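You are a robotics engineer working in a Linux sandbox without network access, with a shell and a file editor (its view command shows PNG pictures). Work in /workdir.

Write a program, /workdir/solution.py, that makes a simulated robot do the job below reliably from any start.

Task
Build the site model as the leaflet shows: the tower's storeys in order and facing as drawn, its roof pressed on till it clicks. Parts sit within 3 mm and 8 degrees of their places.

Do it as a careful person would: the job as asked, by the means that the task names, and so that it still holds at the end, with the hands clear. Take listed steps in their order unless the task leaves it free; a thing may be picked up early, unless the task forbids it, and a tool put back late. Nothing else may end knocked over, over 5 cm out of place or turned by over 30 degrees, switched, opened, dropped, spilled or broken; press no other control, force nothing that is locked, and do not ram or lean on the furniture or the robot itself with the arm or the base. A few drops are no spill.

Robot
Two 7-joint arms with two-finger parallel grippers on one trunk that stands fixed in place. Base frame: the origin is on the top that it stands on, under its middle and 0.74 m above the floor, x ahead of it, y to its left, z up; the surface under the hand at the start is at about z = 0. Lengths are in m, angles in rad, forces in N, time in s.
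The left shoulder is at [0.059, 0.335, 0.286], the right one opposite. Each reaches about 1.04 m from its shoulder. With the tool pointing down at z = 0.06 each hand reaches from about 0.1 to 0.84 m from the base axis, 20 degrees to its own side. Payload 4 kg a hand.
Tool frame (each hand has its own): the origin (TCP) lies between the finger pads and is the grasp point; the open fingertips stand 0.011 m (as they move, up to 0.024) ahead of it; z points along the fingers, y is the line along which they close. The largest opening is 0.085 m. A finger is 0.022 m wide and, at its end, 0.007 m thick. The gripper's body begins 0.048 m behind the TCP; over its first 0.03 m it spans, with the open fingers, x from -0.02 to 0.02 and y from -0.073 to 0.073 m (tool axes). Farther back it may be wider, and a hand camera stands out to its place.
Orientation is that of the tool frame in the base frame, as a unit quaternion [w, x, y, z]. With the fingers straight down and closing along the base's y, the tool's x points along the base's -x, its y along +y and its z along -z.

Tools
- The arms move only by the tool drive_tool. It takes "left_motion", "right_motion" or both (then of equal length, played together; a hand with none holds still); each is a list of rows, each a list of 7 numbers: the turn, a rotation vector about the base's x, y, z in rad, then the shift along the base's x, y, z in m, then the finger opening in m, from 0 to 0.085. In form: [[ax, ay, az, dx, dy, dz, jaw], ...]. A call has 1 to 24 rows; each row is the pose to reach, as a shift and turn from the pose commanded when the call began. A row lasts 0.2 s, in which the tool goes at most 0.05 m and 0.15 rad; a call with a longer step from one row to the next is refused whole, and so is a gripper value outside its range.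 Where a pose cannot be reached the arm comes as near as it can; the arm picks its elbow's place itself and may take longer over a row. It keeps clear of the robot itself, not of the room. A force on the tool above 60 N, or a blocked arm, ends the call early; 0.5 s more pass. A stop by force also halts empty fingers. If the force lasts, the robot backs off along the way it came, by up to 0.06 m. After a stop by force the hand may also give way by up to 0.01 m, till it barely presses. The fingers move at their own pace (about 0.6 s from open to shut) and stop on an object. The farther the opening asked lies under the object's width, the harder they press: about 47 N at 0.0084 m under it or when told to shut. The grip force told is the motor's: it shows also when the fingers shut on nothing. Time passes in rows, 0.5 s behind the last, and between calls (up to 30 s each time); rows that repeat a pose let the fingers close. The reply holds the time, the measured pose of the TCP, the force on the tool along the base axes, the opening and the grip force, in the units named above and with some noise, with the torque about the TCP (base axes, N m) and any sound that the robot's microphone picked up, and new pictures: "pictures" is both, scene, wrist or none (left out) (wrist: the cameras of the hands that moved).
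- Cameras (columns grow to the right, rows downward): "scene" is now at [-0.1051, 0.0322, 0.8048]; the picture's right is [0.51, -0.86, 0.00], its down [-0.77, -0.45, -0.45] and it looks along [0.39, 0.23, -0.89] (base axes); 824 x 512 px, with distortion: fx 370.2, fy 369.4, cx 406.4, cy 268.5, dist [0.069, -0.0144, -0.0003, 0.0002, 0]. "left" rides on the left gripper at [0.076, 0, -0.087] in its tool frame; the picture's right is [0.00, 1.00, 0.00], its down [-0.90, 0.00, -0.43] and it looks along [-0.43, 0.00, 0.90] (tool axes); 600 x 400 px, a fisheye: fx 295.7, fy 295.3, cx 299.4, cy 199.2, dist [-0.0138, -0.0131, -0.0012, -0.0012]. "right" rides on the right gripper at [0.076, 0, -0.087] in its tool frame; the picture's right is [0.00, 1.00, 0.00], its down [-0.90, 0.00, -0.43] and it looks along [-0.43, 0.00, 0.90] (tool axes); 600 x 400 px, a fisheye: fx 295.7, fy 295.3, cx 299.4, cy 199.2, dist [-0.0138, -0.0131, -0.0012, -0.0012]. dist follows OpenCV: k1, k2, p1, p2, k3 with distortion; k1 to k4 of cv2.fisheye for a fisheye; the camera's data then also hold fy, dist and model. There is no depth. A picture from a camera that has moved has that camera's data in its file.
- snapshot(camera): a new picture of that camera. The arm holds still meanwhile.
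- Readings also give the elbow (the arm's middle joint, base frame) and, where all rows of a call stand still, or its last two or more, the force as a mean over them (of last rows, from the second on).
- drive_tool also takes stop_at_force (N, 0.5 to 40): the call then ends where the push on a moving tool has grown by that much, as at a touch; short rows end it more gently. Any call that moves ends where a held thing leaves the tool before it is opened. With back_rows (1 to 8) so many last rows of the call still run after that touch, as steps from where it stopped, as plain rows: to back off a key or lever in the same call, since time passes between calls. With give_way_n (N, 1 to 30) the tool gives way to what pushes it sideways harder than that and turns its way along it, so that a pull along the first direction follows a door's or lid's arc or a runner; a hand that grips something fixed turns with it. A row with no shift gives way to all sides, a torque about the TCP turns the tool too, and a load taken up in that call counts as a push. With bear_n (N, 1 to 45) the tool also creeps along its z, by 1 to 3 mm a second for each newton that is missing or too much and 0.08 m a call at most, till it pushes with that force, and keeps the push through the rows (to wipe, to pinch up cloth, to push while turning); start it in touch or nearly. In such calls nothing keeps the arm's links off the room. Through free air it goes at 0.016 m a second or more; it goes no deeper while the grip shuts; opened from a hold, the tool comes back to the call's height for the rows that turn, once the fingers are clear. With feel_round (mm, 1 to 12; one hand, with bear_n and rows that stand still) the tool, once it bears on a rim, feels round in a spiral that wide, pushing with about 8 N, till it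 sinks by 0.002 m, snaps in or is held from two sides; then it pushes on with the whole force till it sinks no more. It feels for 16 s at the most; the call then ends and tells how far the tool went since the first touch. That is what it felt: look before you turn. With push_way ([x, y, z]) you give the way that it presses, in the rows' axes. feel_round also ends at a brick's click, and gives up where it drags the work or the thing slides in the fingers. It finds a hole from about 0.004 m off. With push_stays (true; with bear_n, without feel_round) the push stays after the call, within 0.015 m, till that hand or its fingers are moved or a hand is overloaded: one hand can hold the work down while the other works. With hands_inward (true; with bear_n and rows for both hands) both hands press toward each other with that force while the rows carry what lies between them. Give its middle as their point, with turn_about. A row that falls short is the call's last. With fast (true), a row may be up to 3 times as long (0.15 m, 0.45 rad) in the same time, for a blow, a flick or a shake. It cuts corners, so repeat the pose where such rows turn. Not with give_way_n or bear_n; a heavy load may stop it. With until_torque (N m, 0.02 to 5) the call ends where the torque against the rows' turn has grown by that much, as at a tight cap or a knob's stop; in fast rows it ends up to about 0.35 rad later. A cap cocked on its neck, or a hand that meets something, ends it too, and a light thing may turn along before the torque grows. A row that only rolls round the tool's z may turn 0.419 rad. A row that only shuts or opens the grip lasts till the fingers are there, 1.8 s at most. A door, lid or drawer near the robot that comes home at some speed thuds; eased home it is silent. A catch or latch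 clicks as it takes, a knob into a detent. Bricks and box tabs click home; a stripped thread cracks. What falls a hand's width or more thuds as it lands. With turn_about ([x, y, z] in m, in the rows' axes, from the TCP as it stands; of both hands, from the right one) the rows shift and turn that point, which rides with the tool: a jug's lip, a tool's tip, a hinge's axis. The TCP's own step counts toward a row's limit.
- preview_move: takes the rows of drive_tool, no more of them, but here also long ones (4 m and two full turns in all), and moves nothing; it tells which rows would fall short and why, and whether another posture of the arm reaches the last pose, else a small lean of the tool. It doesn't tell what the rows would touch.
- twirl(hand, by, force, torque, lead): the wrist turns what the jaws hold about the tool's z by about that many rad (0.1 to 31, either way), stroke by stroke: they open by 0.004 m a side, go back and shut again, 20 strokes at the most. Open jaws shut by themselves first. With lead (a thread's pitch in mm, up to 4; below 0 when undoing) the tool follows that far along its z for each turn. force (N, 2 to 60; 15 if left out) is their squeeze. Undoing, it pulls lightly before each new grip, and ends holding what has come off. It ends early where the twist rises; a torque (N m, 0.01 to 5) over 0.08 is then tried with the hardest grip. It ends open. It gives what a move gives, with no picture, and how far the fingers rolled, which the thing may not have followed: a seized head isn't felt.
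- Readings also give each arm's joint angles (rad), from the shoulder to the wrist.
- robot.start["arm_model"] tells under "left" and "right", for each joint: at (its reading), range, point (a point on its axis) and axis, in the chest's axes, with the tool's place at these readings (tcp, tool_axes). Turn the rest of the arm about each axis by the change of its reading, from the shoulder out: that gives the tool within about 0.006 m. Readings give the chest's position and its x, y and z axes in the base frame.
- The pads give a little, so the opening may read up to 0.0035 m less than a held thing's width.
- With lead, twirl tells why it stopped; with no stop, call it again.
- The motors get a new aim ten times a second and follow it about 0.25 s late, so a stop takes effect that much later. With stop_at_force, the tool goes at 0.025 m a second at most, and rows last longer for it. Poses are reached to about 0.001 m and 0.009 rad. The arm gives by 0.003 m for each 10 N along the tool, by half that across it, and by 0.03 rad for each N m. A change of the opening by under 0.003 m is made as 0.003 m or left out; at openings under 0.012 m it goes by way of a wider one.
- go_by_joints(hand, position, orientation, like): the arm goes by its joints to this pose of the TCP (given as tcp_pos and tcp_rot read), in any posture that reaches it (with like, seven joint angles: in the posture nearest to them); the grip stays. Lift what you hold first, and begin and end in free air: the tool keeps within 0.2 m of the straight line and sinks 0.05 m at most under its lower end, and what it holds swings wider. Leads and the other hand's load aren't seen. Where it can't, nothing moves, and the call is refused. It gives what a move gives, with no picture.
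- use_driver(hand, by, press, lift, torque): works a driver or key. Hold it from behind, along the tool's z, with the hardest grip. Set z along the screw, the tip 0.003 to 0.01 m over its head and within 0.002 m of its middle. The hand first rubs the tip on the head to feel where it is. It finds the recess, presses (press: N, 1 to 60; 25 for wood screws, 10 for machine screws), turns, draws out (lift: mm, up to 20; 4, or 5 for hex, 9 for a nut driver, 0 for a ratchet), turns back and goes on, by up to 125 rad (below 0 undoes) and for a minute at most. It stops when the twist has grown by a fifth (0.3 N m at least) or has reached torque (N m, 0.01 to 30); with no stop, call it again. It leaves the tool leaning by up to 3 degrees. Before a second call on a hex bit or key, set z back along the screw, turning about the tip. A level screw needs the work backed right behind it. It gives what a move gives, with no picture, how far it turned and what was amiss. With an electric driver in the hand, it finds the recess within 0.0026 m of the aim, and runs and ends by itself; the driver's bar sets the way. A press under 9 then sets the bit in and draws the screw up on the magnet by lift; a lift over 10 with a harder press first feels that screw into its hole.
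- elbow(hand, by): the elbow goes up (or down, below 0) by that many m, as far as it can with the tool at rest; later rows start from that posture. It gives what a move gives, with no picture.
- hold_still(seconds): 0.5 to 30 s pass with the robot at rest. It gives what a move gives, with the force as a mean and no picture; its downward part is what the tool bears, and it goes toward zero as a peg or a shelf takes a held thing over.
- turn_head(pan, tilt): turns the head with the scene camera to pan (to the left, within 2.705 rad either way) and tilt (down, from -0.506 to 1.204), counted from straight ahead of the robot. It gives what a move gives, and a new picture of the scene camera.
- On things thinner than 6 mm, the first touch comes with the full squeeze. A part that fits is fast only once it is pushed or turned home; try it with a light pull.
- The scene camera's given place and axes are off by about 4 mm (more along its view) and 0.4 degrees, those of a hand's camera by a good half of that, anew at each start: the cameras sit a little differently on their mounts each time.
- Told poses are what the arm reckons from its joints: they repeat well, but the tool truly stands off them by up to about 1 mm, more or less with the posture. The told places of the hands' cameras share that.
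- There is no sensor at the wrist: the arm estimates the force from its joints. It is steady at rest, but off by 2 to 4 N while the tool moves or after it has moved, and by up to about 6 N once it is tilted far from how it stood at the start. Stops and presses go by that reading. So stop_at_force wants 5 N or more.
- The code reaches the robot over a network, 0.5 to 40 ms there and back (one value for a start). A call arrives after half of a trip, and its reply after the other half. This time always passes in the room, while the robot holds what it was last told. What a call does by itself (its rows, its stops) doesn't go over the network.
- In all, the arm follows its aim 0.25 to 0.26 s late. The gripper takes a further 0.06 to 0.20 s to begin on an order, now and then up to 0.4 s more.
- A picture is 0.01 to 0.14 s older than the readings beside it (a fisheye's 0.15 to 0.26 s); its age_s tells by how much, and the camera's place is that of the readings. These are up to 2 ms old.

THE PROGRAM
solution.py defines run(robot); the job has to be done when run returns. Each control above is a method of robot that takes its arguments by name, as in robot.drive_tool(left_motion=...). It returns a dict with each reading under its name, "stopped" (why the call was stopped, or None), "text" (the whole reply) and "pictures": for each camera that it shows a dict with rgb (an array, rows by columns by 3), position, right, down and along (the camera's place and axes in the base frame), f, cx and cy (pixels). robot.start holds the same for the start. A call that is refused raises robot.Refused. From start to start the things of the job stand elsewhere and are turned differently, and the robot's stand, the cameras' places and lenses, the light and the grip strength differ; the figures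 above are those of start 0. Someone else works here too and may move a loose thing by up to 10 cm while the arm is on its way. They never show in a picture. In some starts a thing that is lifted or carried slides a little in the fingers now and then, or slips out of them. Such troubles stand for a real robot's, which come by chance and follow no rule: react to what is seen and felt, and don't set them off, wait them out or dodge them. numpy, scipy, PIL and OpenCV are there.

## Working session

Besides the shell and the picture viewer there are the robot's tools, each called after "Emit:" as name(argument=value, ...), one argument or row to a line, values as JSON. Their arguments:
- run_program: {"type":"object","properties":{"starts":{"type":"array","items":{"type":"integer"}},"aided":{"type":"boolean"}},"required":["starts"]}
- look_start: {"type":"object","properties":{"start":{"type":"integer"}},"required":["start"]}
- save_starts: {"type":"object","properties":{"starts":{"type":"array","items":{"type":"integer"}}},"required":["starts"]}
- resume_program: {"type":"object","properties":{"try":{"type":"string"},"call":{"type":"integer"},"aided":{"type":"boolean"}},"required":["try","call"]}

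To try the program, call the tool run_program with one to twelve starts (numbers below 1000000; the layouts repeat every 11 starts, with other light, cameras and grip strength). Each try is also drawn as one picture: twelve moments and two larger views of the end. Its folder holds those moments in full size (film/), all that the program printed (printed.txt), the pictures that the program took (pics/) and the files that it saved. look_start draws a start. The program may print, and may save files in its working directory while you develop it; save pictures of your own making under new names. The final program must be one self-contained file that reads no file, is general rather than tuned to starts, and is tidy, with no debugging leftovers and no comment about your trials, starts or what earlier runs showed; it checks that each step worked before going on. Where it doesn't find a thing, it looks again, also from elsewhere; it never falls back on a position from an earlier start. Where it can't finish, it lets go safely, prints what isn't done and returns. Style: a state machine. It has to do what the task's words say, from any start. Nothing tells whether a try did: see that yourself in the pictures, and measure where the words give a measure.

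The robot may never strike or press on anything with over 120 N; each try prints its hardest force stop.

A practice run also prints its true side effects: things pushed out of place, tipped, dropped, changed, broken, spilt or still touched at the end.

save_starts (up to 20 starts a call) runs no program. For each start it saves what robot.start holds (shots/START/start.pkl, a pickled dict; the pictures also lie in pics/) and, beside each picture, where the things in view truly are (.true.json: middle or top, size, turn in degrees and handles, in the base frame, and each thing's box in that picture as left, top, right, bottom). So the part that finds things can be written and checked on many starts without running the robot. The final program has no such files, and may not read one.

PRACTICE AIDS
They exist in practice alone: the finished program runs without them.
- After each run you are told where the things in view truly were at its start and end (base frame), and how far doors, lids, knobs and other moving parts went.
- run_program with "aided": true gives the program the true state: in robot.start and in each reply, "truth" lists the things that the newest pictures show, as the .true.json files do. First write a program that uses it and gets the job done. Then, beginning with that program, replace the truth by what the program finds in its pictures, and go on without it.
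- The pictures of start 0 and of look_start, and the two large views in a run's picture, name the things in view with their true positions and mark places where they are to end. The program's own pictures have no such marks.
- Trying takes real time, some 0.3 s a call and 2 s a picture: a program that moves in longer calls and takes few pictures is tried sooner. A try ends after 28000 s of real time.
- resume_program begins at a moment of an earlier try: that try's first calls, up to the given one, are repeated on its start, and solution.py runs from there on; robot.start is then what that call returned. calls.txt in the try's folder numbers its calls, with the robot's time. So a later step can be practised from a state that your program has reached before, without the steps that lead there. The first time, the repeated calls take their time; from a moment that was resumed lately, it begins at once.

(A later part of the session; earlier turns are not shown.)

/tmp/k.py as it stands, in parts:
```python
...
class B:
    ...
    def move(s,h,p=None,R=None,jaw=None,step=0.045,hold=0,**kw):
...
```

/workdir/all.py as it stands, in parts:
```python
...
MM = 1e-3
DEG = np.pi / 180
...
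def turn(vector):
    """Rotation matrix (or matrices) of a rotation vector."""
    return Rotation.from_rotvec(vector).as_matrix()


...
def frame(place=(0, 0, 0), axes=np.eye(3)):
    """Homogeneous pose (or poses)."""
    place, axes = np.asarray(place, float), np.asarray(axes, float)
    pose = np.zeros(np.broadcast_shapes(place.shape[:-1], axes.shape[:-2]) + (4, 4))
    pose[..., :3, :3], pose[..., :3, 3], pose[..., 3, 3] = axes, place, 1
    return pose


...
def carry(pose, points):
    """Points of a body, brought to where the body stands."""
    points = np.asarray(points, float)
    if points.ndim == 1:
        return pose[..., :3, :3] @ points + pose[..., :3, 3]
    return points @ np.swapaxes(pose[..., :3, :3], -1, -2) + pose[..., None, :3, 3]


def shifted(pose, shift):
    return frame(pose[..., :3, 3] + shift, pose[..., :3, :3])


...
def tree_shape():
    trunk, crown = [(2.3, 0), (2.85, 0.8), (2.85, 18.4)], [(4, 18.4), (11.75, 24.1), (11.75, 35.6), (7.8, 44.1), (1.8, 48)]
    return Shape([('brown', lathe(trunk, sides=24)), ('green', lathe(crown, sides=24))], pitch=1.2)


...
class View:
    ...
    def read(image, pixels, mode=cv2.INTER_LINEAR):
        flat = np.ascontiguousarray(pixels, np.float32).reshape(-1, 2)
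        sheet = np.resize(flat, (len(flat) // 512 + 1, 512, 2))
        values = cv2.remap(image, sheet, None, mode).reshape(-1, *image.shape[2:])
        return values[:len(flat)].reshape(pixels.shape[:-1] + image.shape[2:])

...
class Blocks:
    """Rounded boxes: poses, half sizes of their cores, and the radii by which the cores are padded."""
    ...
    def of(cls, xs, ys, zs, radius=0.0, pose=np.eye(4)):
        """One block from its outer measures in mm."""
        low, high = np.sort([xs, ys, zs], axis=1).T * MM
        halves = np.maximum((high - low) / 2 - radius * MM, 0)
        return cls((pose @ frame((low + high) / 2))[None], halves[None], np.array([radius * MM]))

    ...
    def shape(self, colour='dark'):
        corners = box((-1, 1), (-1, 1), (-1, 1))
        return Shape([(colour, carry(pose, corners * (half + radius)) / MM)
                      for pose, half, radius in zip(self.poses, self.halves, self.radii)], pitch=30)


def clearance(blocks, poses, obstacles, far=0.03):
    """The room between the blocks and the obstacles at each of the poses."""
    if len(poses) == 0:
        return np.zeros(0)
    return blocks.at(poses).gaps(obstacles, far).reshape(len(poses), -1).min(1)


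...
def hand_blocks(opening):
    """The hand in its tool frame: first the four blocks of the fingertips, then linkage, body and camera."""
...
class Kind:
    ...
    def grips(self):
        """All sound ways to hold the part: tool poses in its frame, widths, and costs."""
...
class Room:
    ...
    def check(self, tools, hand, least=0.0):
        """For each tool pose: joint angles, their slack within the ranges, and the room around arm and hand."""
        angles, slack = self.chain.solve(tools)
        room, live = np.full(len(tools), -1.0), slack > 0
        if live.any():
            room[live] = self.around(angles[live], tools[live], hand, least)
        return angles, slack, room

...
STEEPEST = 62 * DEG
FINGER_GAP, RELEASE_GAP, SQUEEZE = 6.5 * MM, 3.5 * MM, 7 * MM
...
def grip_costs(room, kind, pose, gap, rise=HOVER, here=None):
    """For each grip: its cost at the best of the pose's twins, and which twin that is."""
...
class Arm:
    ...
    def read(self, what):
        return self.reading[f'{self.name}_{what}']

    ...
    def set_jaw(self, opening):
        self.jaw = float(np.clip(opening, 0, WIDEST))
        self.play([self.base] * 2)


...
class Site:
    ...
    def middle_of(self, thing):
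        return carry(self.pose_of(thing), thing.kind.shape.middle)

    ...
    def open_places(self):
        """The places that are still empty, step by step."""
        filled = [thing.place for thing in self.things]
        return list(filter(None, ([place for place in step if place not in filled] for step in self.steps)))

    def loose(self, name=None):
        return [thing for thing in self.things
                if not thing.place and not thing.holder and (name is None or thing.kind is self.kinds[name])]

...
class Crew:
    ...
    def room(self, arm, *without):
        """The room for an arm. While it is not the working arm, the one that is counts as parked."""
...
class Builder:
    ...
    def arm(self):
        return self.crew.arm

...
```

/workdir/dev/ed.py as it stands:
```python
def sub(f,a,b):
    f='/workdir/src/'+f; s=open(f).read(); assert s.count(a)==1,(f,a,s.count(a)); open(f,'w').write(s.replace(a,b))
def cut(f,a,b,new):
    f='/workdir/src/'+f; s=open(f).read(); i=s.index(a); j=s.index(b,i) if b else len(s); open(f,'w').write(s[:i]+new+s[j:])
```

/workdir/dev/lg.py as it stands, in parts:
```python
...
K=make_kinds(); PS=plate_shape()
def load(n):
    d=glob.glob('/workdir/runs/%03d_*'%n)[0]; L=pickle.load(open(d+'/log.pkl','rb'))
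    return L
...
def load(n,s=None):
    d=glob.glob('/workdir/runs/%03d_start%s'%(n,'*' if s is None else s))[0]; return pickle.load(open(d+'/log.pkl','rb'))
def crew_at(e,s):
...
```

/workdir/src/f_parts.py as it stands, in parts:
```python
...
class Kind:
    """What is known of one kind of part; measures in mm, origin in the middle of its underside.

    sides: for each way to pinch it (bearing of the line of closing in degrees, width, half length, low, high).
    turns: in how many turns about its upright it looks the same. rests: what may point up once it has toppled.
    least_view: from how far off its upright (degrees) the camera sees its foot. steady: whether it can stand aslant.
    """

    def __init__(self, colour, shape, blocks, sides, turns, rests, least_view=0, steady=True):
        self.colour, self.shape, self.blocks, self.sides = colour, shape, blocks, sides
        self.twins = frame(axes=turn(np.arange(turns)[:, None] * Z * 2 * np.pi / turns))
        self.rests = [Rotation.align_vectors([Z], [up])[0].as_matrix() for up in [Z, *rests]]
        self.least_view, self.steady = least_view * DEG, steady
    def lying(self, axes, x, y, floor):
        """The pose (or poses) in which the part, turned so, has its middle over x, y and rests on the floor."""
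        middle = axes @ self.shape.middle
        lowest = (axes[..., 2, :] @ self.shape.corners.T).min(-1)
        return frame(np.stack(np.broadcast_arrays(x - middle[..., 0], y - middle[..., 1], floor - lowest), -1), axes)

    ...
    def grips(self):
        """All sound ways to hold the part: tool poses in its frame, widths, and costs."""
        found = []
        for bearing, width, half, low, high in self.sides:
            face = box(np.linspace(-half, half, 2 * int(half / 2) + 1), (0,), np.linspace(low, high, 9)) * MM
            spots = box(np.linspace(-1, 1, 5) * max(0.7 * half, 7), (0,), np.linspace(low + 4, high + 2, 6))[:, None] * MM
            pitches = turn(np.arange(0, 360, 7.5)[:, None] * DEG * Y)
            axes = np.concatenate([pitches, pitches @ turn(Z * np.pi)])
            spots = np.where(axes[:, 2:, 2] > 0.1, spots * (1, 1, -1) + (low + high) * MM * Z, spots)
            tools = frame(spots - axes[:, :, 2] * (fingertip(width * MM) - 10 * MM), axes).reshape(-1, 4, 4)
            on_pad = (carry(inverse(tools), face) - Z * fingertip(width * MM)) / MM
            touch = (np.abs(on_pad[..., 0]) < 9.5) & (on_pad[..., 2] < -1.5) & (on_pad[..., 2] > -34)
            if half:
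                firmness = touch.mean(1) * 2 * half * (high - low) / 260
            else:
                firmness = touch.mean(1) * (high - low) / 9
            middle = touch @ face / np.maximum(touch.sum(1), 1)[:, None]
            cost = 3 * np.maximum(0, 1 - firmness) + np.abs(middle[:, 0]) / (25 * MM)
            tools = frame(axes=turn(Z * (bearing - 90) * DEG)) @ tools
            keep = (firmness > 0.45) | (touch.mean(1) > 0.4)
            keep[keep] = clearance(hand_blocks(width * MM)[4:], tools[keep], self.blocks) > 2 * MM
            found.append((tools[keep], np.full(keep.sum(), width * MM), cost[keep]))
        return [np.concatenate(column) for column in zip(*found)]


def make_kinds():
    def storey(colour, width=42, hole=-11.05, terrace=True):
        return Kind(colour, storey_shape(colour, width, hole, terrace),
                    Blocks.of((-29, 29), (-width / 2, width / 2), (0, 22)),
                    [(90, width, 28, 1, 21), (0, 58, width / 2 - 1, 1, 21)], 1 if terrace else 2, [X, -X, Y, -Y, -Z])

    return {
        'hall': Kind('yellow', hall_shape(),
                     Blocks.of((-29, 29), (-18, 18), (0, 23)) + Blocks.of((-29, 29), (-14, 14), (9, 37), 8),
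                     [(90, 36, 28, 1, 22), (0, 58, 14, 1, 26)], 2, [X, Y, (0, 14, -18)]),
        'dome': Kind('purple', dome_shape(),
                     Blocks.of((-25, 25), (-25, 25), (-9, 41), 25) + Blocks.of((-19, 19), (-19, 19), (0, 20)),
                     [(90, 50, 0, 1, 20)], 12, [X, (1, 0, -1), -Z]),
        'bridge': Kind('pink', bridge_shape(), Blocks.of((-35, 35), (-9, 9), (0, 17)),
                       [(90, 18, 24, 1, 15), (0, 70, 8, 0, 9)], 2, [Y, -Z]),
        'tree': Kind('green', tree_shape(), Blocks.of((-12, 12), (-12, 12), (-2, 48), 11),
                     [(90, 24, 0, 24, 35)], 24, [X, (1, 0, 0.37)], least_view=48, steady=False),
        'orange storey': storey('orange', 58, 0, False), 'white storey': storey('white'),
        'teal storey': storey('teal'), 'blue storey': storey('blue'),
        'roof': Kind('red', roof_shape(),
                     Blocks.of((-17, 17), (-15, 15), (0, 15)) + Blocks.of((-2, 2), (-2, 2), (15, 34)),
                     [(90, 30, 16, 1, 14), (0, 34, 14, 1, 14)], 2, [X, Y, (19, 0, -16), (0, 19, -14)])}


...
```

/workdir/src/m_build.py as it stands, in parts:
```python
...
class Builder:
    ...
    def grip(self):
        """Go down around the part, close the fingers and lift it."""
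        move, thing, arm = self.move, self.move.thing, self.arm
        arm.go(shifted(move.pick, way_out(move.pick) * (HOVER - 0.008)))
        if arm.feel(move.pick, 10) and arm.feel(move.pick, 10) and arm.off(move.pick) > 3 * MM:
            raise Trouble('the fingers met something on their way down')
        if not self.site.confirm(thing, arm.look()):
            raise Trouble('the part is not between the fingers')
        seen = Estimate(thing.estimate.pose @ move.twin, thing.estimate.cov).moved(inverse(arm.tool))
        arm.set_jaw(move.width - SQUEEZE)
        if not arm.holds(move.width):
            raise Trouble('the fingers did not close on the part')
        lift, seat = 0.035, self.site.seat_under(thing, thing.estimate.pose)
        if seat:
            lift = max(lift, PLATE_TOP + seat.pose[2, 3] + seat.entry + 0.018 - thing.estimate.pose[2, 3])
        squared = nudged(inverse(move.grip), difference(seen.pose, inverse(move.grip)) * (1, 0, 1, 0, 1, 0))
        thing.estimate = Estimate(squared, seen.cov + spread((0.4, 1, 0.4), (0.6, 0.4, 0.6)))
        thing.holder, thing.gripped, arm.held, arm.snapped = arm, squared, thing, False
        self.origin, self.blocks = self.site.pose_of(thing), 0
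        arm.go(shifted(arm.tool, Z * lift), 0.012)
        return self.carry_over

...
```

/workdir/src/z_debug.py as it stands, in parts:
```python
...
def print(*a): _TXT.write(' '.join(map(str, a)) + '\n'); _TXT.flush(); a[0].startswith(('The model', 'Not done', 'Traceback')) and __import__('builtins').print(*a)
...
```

```bash
cd /workdir && python3 - <<'E'
exec(open('dev/ed.py').read())
sub('f_parts.py',"""    sides: for each way to pinch it (bearing of the line of closing in degrees, width, half length, low, high).
""","""    sides: for each way to pinch it (the part's axis along which the fingers close, width, half length, low, high).
""")
sub('f_parts.py',"for bearing, width, half, low, high in self.sides:","for axis, width, half, low, high in self.sides:")
sub('f_parts.py',"""            tools = frame(axes=turn(Z * (bearing - 90) * DEG)) @ tools
""","""            tools = frame(axis * Z * width / 2 * MM, turn(np.cross(Y, axis) * np.pi / 2)) @ tools
""")
sub('f_parts.py',"[(90, width, 28, 1, 21), (0, 58, width / 2 - 1, 1, 21)], 1 if terrace else 2, [X, -X, Y, -Y, -Z])","[(Y, width, 28, 1, 21), (X, 58, width / 2 - 1, 1, 21), (Z, 22, 28, 1 - width / 2, width / 2 - 1)],\n                    1 if terrace else 2, [X, -X, Y, -Y, -Z])")
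sub('f_parts.py',"[(90, 36, 28, 1, 22), (0, 58, 14, 1, 26)]","[(Y, 36, 28, 1, 22), (X, 58, 14, 1, 26)]")
sub('f_parts.py',"[(90, 50, 0, 1, 20)]","[(Y, 50, 0, 1, 20), (Z, 41, 0, -2, 2)]")
sub('f_parts.py',"[(90, 18, 24, 1, 15), (0, 70, 8, 0, 9)]","[(Y, 18, 24, 1, 15), (X, 70, 8, 0, 9)]")
sub('f_parts.py',"[(90, 24, 0, 24, 35)]","[(Y, 24, 0, 24, 35), (Z, 48, 0, -2, 2)]")
sub('f_parts.py',"[(90, 30, 16, 1, 14), (0, 34, 14, 1, 14)]","[(Y, 30, 16, 1, 14), (X, 34, 14, 1, 14)]")
E
cat > dev/walls.py <<'E'
exec(open('/workdir/dev/lg.py').read())
def desc(m): return None if not m else '%s w%d cost %.1f %s'%(m.arm.name,m.width*1e3,m.cost,'direct' if m.place else 'stage up %.1f'%m.goal[2,2])
def plan(C,th):
    st=[s for s in C.site.open_places() if s[0].kind==th.name][0]
    return C.plan([th],st,FINGER_GAP) or C.plan([th],st,RELEASE_GAP)
if len(sys.argv)==1:
  for n,s in ((24,143),(24,145),(21,37),(21,38)):
    L=load(n,s); e=L[-1]; C=crew_at(e,s)
    for t in C.site.loose('tree'): t0=time.time(); print(n,s,(C.site.middle_of(t)*1e3).round(),t.estimate.pose[:3,2].round(2),desc(plan(C,t)),'%.0fs'%(time.time()-t0))
else:
  n,s=map(int,sys.argv[1].split(':')); L=load(n,s); C=crew_at(L[-1],s); t=C.site.loose('tree')[0]; kind=t.kind
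  a=min(C.arms,key=lambda a:np.linalg.norm(a.chain.foot-C.site.bench.plate.pose[:3,3])); C.site.things=[x for x in C.site.things if x.place or x is t]
  for b in range(0,360,30):
    r=turn(Z*b*DEG); p=a.chain.foot+r@X*0.0675; o=[]
    for flip in (0,180):
      pose=kind.lying(turn(Z*(b+90+flip)*DEG)@kind.rests[1],p[0],p[1],0); pose=shifted(pose,-pose[:3,2]*(0.030-kind.shape.middle[2]))
      o+=['%.1f'%grip_costs(C.room(x,t),kind,pose,RELEASE_GAP)[0].min() for x in C.arms]
    print(b,o)
E
python3 dev/walls.py; python3 dev/walls.py 24:143
```

```text
24 143 [112. 316.   2.] [-0.82 -0.57  0.09] None 6s
24 145 [  30. -396.   11.] [ 0.67  0.74 -0.02] None 10s
21 37 [ 301. -287.   40.] [-0.41  0.91  0.01] None 15s
21 38 [316. 303.  40.] [-0.6   0.8   0.04] None 12s
0 ['inf', '4.0', 'inf', '4.0']
30 ['5.0', 'inf', 'inf', 'inf']
60 ['2.4', 'inf', '2.4', 'inf']
90 ['2.4', 'inf', '2.4', 'inf']
120 ['2.4', 'inf', '2.4', 'inf']
150 ['inf', 'inf', 'inf', 'inf']
180 ['inf', 'inf', 'inf', 'inf']
210 ['2.9', 'inf', 'inf', 'inf']
240 ['inf', 'inf', 'inf', 'inf']
270 ['2.9', 'inf', '4.8', 'inf']
300 ['2.4', '2.4', '2.4', '2.4']
330 ['inf', '4.0', 'inf', '4.0']
```

```bash
cd /workdir && cat > /tmp/t.py <<'E'
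exec(open('/workdir/dev/lg.py').read())
for n,s,c in ((24,143,(0.122,0.315,0.012)),(24,145,(0.030,-0.396,0.012))):
    L=load(n,s); e=L[-1]; C=crew_at(e,s); t=C.site.loose('tree')[0]; kind=t.kind
    pose=shifted(t.estimate.pose,c-carry(t.estimate.pose,(0,0,0.024)))
    for arm in C.arms:
        room=C.room(arm,t)
        for w in set(kind.grips[1]):
            T=((pose@kind.twins)[:,None]@kind.grips[0][kind.grips[1]==w]).reshape(-1,4,4); T=T[(-T[:,2,2]>np.cos(STEEPEST))&(abs(T[:,2,1])<0.55)]
            a,sl,r=room.check(T,hand_blocks(w+0.007),-1); hand=hand_blocks(w+0.007)
            rs=np.minimum(clearance(hand,T,room.small),clearance(hand,T,room.large)/2)
            k=np.argmax(rs); ok=rs>0.0015
            print(s,arm.name,w,len(T),'reach',(sl>0).sum(),'best room %.1f'%(r.max()*1e3),'hand only %.1f n%d'%(rs.max()*1e3,ok.sum()),end=' ')
            if ok.any(): k=np.flatnonzero(ok)[np.argmax(sl[ok])]; print('slack %.2f'%sl[k],a[k],T[k,:3,2],end='')
            print()
print(json.dumps(C.arms[0].robot.start['arm_model']['left']['range']))
E
python3 /tmp/t.py
```

```text
143 left 0.024 9264 reach 1418 best room -13.7 hand only -12.7 n0 
143 left 0.048 23040 reach 2160 best room -13.1 hand only -12.0 n0 
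143 right 0.024 9264 reach 4710 best room -6.3 hand only -6.3 n0 
143 right 0.048 23040 reach 14400 best room -6.0 hand only -6.0 n0 
145 left 0.024 9264 reach 3510 best room -14.9 hand only 1.0 n0 
145 left 0.048 24480 reach 11944 best room -24.8 hand only -9.9 n0 
145 right 0.024 9264 reach 1592 best room 1.2 hand only 1.7 n4 slack -0.12 [-2.2   0.69 -0.    2.58 -0.11  0.38 -0.  ] [ 0.32  0.36 -0.88]
145 right 0.048 24480 reach 1917 best room -20.4 hand only -19.8 n0 
[[-3.05433, 3.05433], [-2.19911, 2.19911], [-3.05433, 3.05433], [0.03491, 2.53073], [-3.05433, 3.05433], [-2.04204, 2.04204], [-3.05433, 3.05433]]
```

```bash
cd /workdir && python3 - <<'E'
exec(open('dev/ed.py').read())
sub('f_parts.py',"""Blocks.of((-12, 12), (-12, 12), (-2, 48), 11),
                     [(Y, 24, 0, 24, 35), (Z, 48, 0, -2, 2)],""","""
                     Blocks.of((-12, 12), (-12, 12), (17, 48), 11) + Blocks.of((-3, 3), (-3, 3), (0, 20), 1),
                     [(Y, 24, 0, 24, 35), (Y, 6, 0, 1, 8), (Z, 48, 0, -2, 2)],""")
sub('f_parts.py',"tree_shape(), \n","tree_shape(),\n")
sub('f_parts.py',"[(Y, 50, 0, 1, 20), (Z, 41, 0, -2, 2)]","[(Y, 50, 0, 1, 20)]")
sub('f_parts.py',"""            keep[keep] = clearance(hand_blocks(width * MM)[4:], tools[keep], self.blocks) > 2 * MM
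""","""            hand = hand_blocks((width + 5) * MM)[:4] + hand_blocks(width * MM)[4:]
            keep[keep] = clearance(hand, tools[keep], self.blocks) > 2 * MM
""")
sub('m_build.py',"arm.set_jaw(move.width - SQUEEZE)","arm.set_jaw(max(move.width - SQUEEZE, move.width / 2))")
E
cat > /tmp/t2.py <<'E'
exec(open('/workdir/dev/lg.py').read())
for k in K: print(k,{round(w*1e3):int((K[k].grips[1]==w).sum()) for w in set(K[k].grips[1])})
E
python3 /tmp/t2.py; python3 /tmp/t.py | grep -E "0.006"; python3 dev/walls.py
```

```text
hall {36: 2248, 58: 2652}
dome {50: 2880}
bridge {18: 1776, 70: 2880}
tree {24: 2832, 6: 1040, 48: 2880}
orange storey {58: 4484, 22: 1264}
white storey {42: 2242, 58: 2432, 22: 1524}
teal storey {42: 2242, 58: 2432, 22: 1524}
blue storey {42: 2242, 58: 2432, 22: 1524}
roof {30: 2552, 34: 2480}
143 left 0.006 2788 reach 1060 best room -0.1 hand only 2.3 n10 slack -0.26 [ 0.1   0.59  0.    2.72  0.18  0.14 -0.89] [-0.3   0.05 -0.95]
143 right 0.006 2788 reach 478 best room 2.3 hand only 2.3 n10 slack 0.47 [ 1.3   1.13 -0.    0.9  -0.33  1.16 -0.55] [-0.3   0.05 -0.95]
145 left 0.006 3100 reach 66 best room -23.1 hand only 6.8 n330 slack -0.04 [1.87 1.43 0.   0.31 0.56 1.44 0.28] [ 0.51 -0.14 -0.85]
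145 right 0.006 3100 reach 1218 best room 5.6 hand only 7.6 n340 slack 0.28 [-2.24  0.93 -0.    2.18 -0.06  0.92 -0.02] [ 0.52  0.58 -0.63]
24 143 [112. 316.   2.] [-0.82 -0.57  0.09] None 7s
24 145 [  30. -396.   11.] [ 0.67  0.74 -0.02] right w6 cost 15.8 stage up 0.0 5s
21 37 [ 301. -287.   40.] [-0.41  0.91  0.01] None 16s
21 38 [316. 303.  40.] [-0.6   0.8   0.04] left w6 cost 14.4 stage up 0.0 6s
```

```bash
cd /workdir && ls && wc -l src/*.py && cat dev/mk.sh && cat src/z_debug.py
```

```text
__pycache__
all.py
dev
pics
runs
shots
solution.py
src
start0
v
    95 src/a_geometry.py
   169 src/b_kit.py
   119 src/c_view.py
   150 src/d_fit.py
   117 src/e_hand.py
   115 src/f_parts.py
   161 src/g_arm.py
    69 src/h_plan.py
   184 src/i_find.py
   130 src/j_drive.py
   186 src/k_site.py
   219 src/l_crew.py
   378 src/m_build.py
   111 src/z_debug.py
  2203 total
#!/bin/sh
cd /workdir; if [ "$1" = final ]; then cat src/[a-y]_*.py > solution.py; else cat src/[a-z]_*.py > solution.py; fi; python3 -m py_compile solution.py && wc -l solution.py


# ---- development only
import pickle as _pk, time as _tm, traceback as _tb
np.set_printoptions(precision=2, suppress=True, linewidth=200)
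_LOG = []
_TXT = open('debug.txt', 'w')
def print(*a): _TXT.write(' '.join(map(str, a)) + '\n'); _TXT.flush(); a[0].startswith(('The model', 'Not done', 'Traceback')) and __import__('builtins').print(*a)
_B = [None]
def _dd(a, b): return difference(a, b) * np.r_[1e3, 1e3, 1e3, 57.3, 57.3, 57.3]
def _name(b, t): return next(n for n, k in b.site.kinds.items() if k is t.kind)
def _wrap_state(name):
    f = getattr(Builder, name)
    def g(self):
        _B[0] = self; self._state = name
        t = max(a.reading['time'] for a in self.crew.arms); c = _tm.process_time()
        r = f(self)
        m = self.move; o = ''
        if name == 'choose' and m and r == self.reach:
            o = '>>> %s %s cost %.1f w%d tilt %d %s at %s up %.2f' % (m.kind.colour, m.arm.name, m.cost, m.width * 1e3, np.arccos(-m.grip[2, 2]) / DEG * -np.sign(m.grip[2, 0]), 'direct' if m.place else 'STAGE %s' % m.goal[:3, 3], (self.site.middle_of(m.thing) * 1e3).round(), m.thing.estimate.pose[2, 2])
        if name == 'survey':
            o = 'mount %s' % _dd(self.arm.mount, np.eye(4))
            for th in self.site.things:
                e = th.estimate; o += '\n    %s %s yaw %d tilt %d m%.2f c%.2f' % (th.kind.colour, (carry(e.pose, th.kind.shape.middle) * 1e3).round(), np.arctan2(e.pose[1, 0], e.pose[0, 0]) / DEG, np.arccos(min(1, e.pose[2, 2])) / DEG, e.match, e.colour)
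        if name == 'reach' and m: o = 'm%.2f c%.2f' % (m.thing.estimate.match, getattr(m.thing.estimate, 'colour', 9))
        if name == 'grip': o = 'opening %.1f force %.0f' % (self.arm.opening * 1e3, self.arm.read('grip_force'))
        if self.arm and name in ('reach', 'carry_over'): o += ' q %s' % (self.arm.angles.round(1))
        if name == 'examine': o = ' '.join('%s %s up %.2f m%.2f' % (th.kind.colour, (self.site.middle_of(th) * 1e3).round(), th.estimate.pose[2, 2], th.estimate.match) for th in self.site.loose(self.site.open_places()[0][0].kind))
        if name in ('recover', 'search'): o = 'lacking %s' % [n for n in self.site.kinds if self.site.lacking(n)]
        if o or name not in ('align', 'insert', 'release', 'verify'): print('[%5.1f] %s (cpu %.1f) %s' % (t, name, _tm.process_time() - c, o))
        return r
    g.__name__ = name
    setattr(Builder, name, g)
for _n in 'find_bench survey choose examine search reach grip carry_over set_down align insert release recover finish verify press press_home inspect put_aside give_up'.split():
    if hasattr(Builder, _n): _wrap_state(_n)
def _look2(self):
    r = self.robot.snapshot(camera=self.name); b = _B[0]; p = dict(r['pictures'][self.name]); s = b.site
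    p['jpg'] = cv2.imencode('.png', p['rgb'])[1]; rgb = p.pop('rgb')
    m = b.move
    _LOG.append(dict(state=b._state, pic=p, truth=r.get('truth'), tool=self.tool, opening=self.opening, mount=self.mount, arm=self.name, time=self.reading['time'],
                     plate=s.bench.plate.pose if s.bench else None, board=s.bench.board if s.bench else None, feet=s.bench.feet if s.bench else None,
                     things=[(_name(b, t), s.pose_of(t), t.place is not None, t.holder is not None, m is not None and t is m.thing, t.estimate.cov) for t in s.things],
                     goal=m.goal if m and m.place else None))
    return self.view(r['pictures'][self.name])
Arm.look = _look2
_play = Arm.play
def _play2(self, poses, **o):
    try: return _play(self, poses, **o)
    finally:
        t = self.reading['text']; extra = [l for l in t.split('\n') if not l.startswith(('left_', 'right_', 'time', 'chest', 'head', 'done', 'truth')) and 'joints allow' not in l and 'changed by as much as was asked' not in l]
        if extra: print('      ~', ' / '.join(extra)[:330])
Arm.play = _play2
_sh = Site.sight_held
def _sh2(self, thing, view):
    before = thing.estimate; e = _sh(self, thing, view)
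    self._last = 'inhand %s m%.2f%s' % (_dd(inverse(thing.holder.tool) @ e.pose, before.pose), e.match, '' if before is thing.estimate else ' SLID')
    if before is not thing.estimate: print('    SLID', self._last)
    return e
Site.sight_held = _sh2
_ip = Site.in_place
def _ip2(self, thing, view):
    r = _ip(self, thing, view); goal = (self.sight_plate(view) or self.bench.plate).pose @ thing.place.pose
    e = fit([view], thing.kind.shape, Estimate(goal, spread(1.2, 1.5)), self.bodies(thing)) if thing.kind.steady else self.socketed(thing, [view], goal)
    print('    #%d in place %s: %s off %s m%.2f s%d' % (len(_LOG) - 1, thing.kind.colour, r, _dd(e.pose, goal), e.match, e.support)); return r
Site.in_place = _ip2
_cf = Site.confirm
def _cf2(self, thing, view):
    k = thing.estimate; shape = thing.kind.shape; e = rated([view], shape, fit([view], shape, k.loosened(spread(0.7, 1)), self.bodies(thing)))
    r = _cf(self, thing, view); print('    #%d confirm %s %s m%.2f c%.2f' % (len(_LOG) - 1, r, _dd(e.pose, k.pose), e.match, e.colour)); return r
Site.confirm = _cf2
def _note(self, what, value):
    a = self.arm; o = ''; s = self.site
    if isinstance(value, View):
        _LOG[-1]['state'] = what
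        if a.held:
            e = fit([value], a.held.kind.shape, a.held.estimate.loosened(spread(.7, 1)).moved(a.tool))
            p = fit([value], s.plate_shape, Estimate(s.bench.plate.pose, spread((2, 2, .8), (.2, .2, 1))), s.bodies(s.bench))
            o = 'seen %s m%.2f/%.2f' % (_dd(e.pose, p.pose @ self.move.goal), e.match, p.match)
    elif what == 'aligning': o = s._last
    else: o = str(value)
    print('    #%d %s: %s %s %s' % (len(_LOG) - 1, what, _dd(a.tool, self.seat), '' if what == 'aligning' else 'F %s' % a.read('contact_force'), o))
Builder.note = _note
_re = Arm.raise_elbow
def _re2(self):
    q, T, t = self.angles, self.tool, self.reading['time']; _re(self)
    if t != self.reading['time']: print('    elbow %s -> %s tool %s F %s' % (q[:3].round(1), self.angles[:3].round(1), _dd(self.tool, T).round(1), self.read('contact_force')), self.reading['stopped'] or '')
Arm.raise_elbow = _re2
_uw = Arm.unwind
def _uw2(self): print('unwind', self.name, self.angles); _uw(self); print('unwound', self.angles)
Arm.unwind = _uw2
_SLIPS = 0.45
_rnd = np.random.default_rng(); _dropped = {}
_follow = Arm.follow
def _follow2(self, legs, step=0.04):
    b = _B[0]
    if self.held and b._state == 'carry_over' and _rnd.random() < _SLIPS and _dropped.get(len(b.site.open_places()), 0) < 1:
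        _dropped[len(b.site.open_places())] = 1
        rows = self.rows(legs, step); rows = rows[:max(3, int(len(rows) * _rnd.uniform(0.05, 1)))]
        while len(rows) > 22: self.play(rows[:18]); rows = rows[18:]
        rows = self.rows([rows[:1]], step)[:-1] + rows; w = self.jaw
        r = [[*map(float, np.roll(difference(p, self.base), 3)), float(w if k < len(rows[:24]) - 3 else min(.085, w + 0.016))] for k, p in enumerate(rows[:24])]
        self.reading = self.robot.drive_tool(**{f'{self.name}_motion': r}); self.base = self.tool; self.samples = 1
        print('FORCED SLIP of %s at %s' % (self.held.kind.colour, (b.site.middle_of(self.held) * 1e3).round()))
        self.play([self.base] * 3); raise Slipped('forced')
    return _follow(self, legs, step)
Arm.follow = _follow2
_run = run
def run(robot):
    try: _run(robot)
    except Exception: print(_tb.format_exc())
    finally: _pk.dump(_LOG, open('log.pkl', 'wb'))
```

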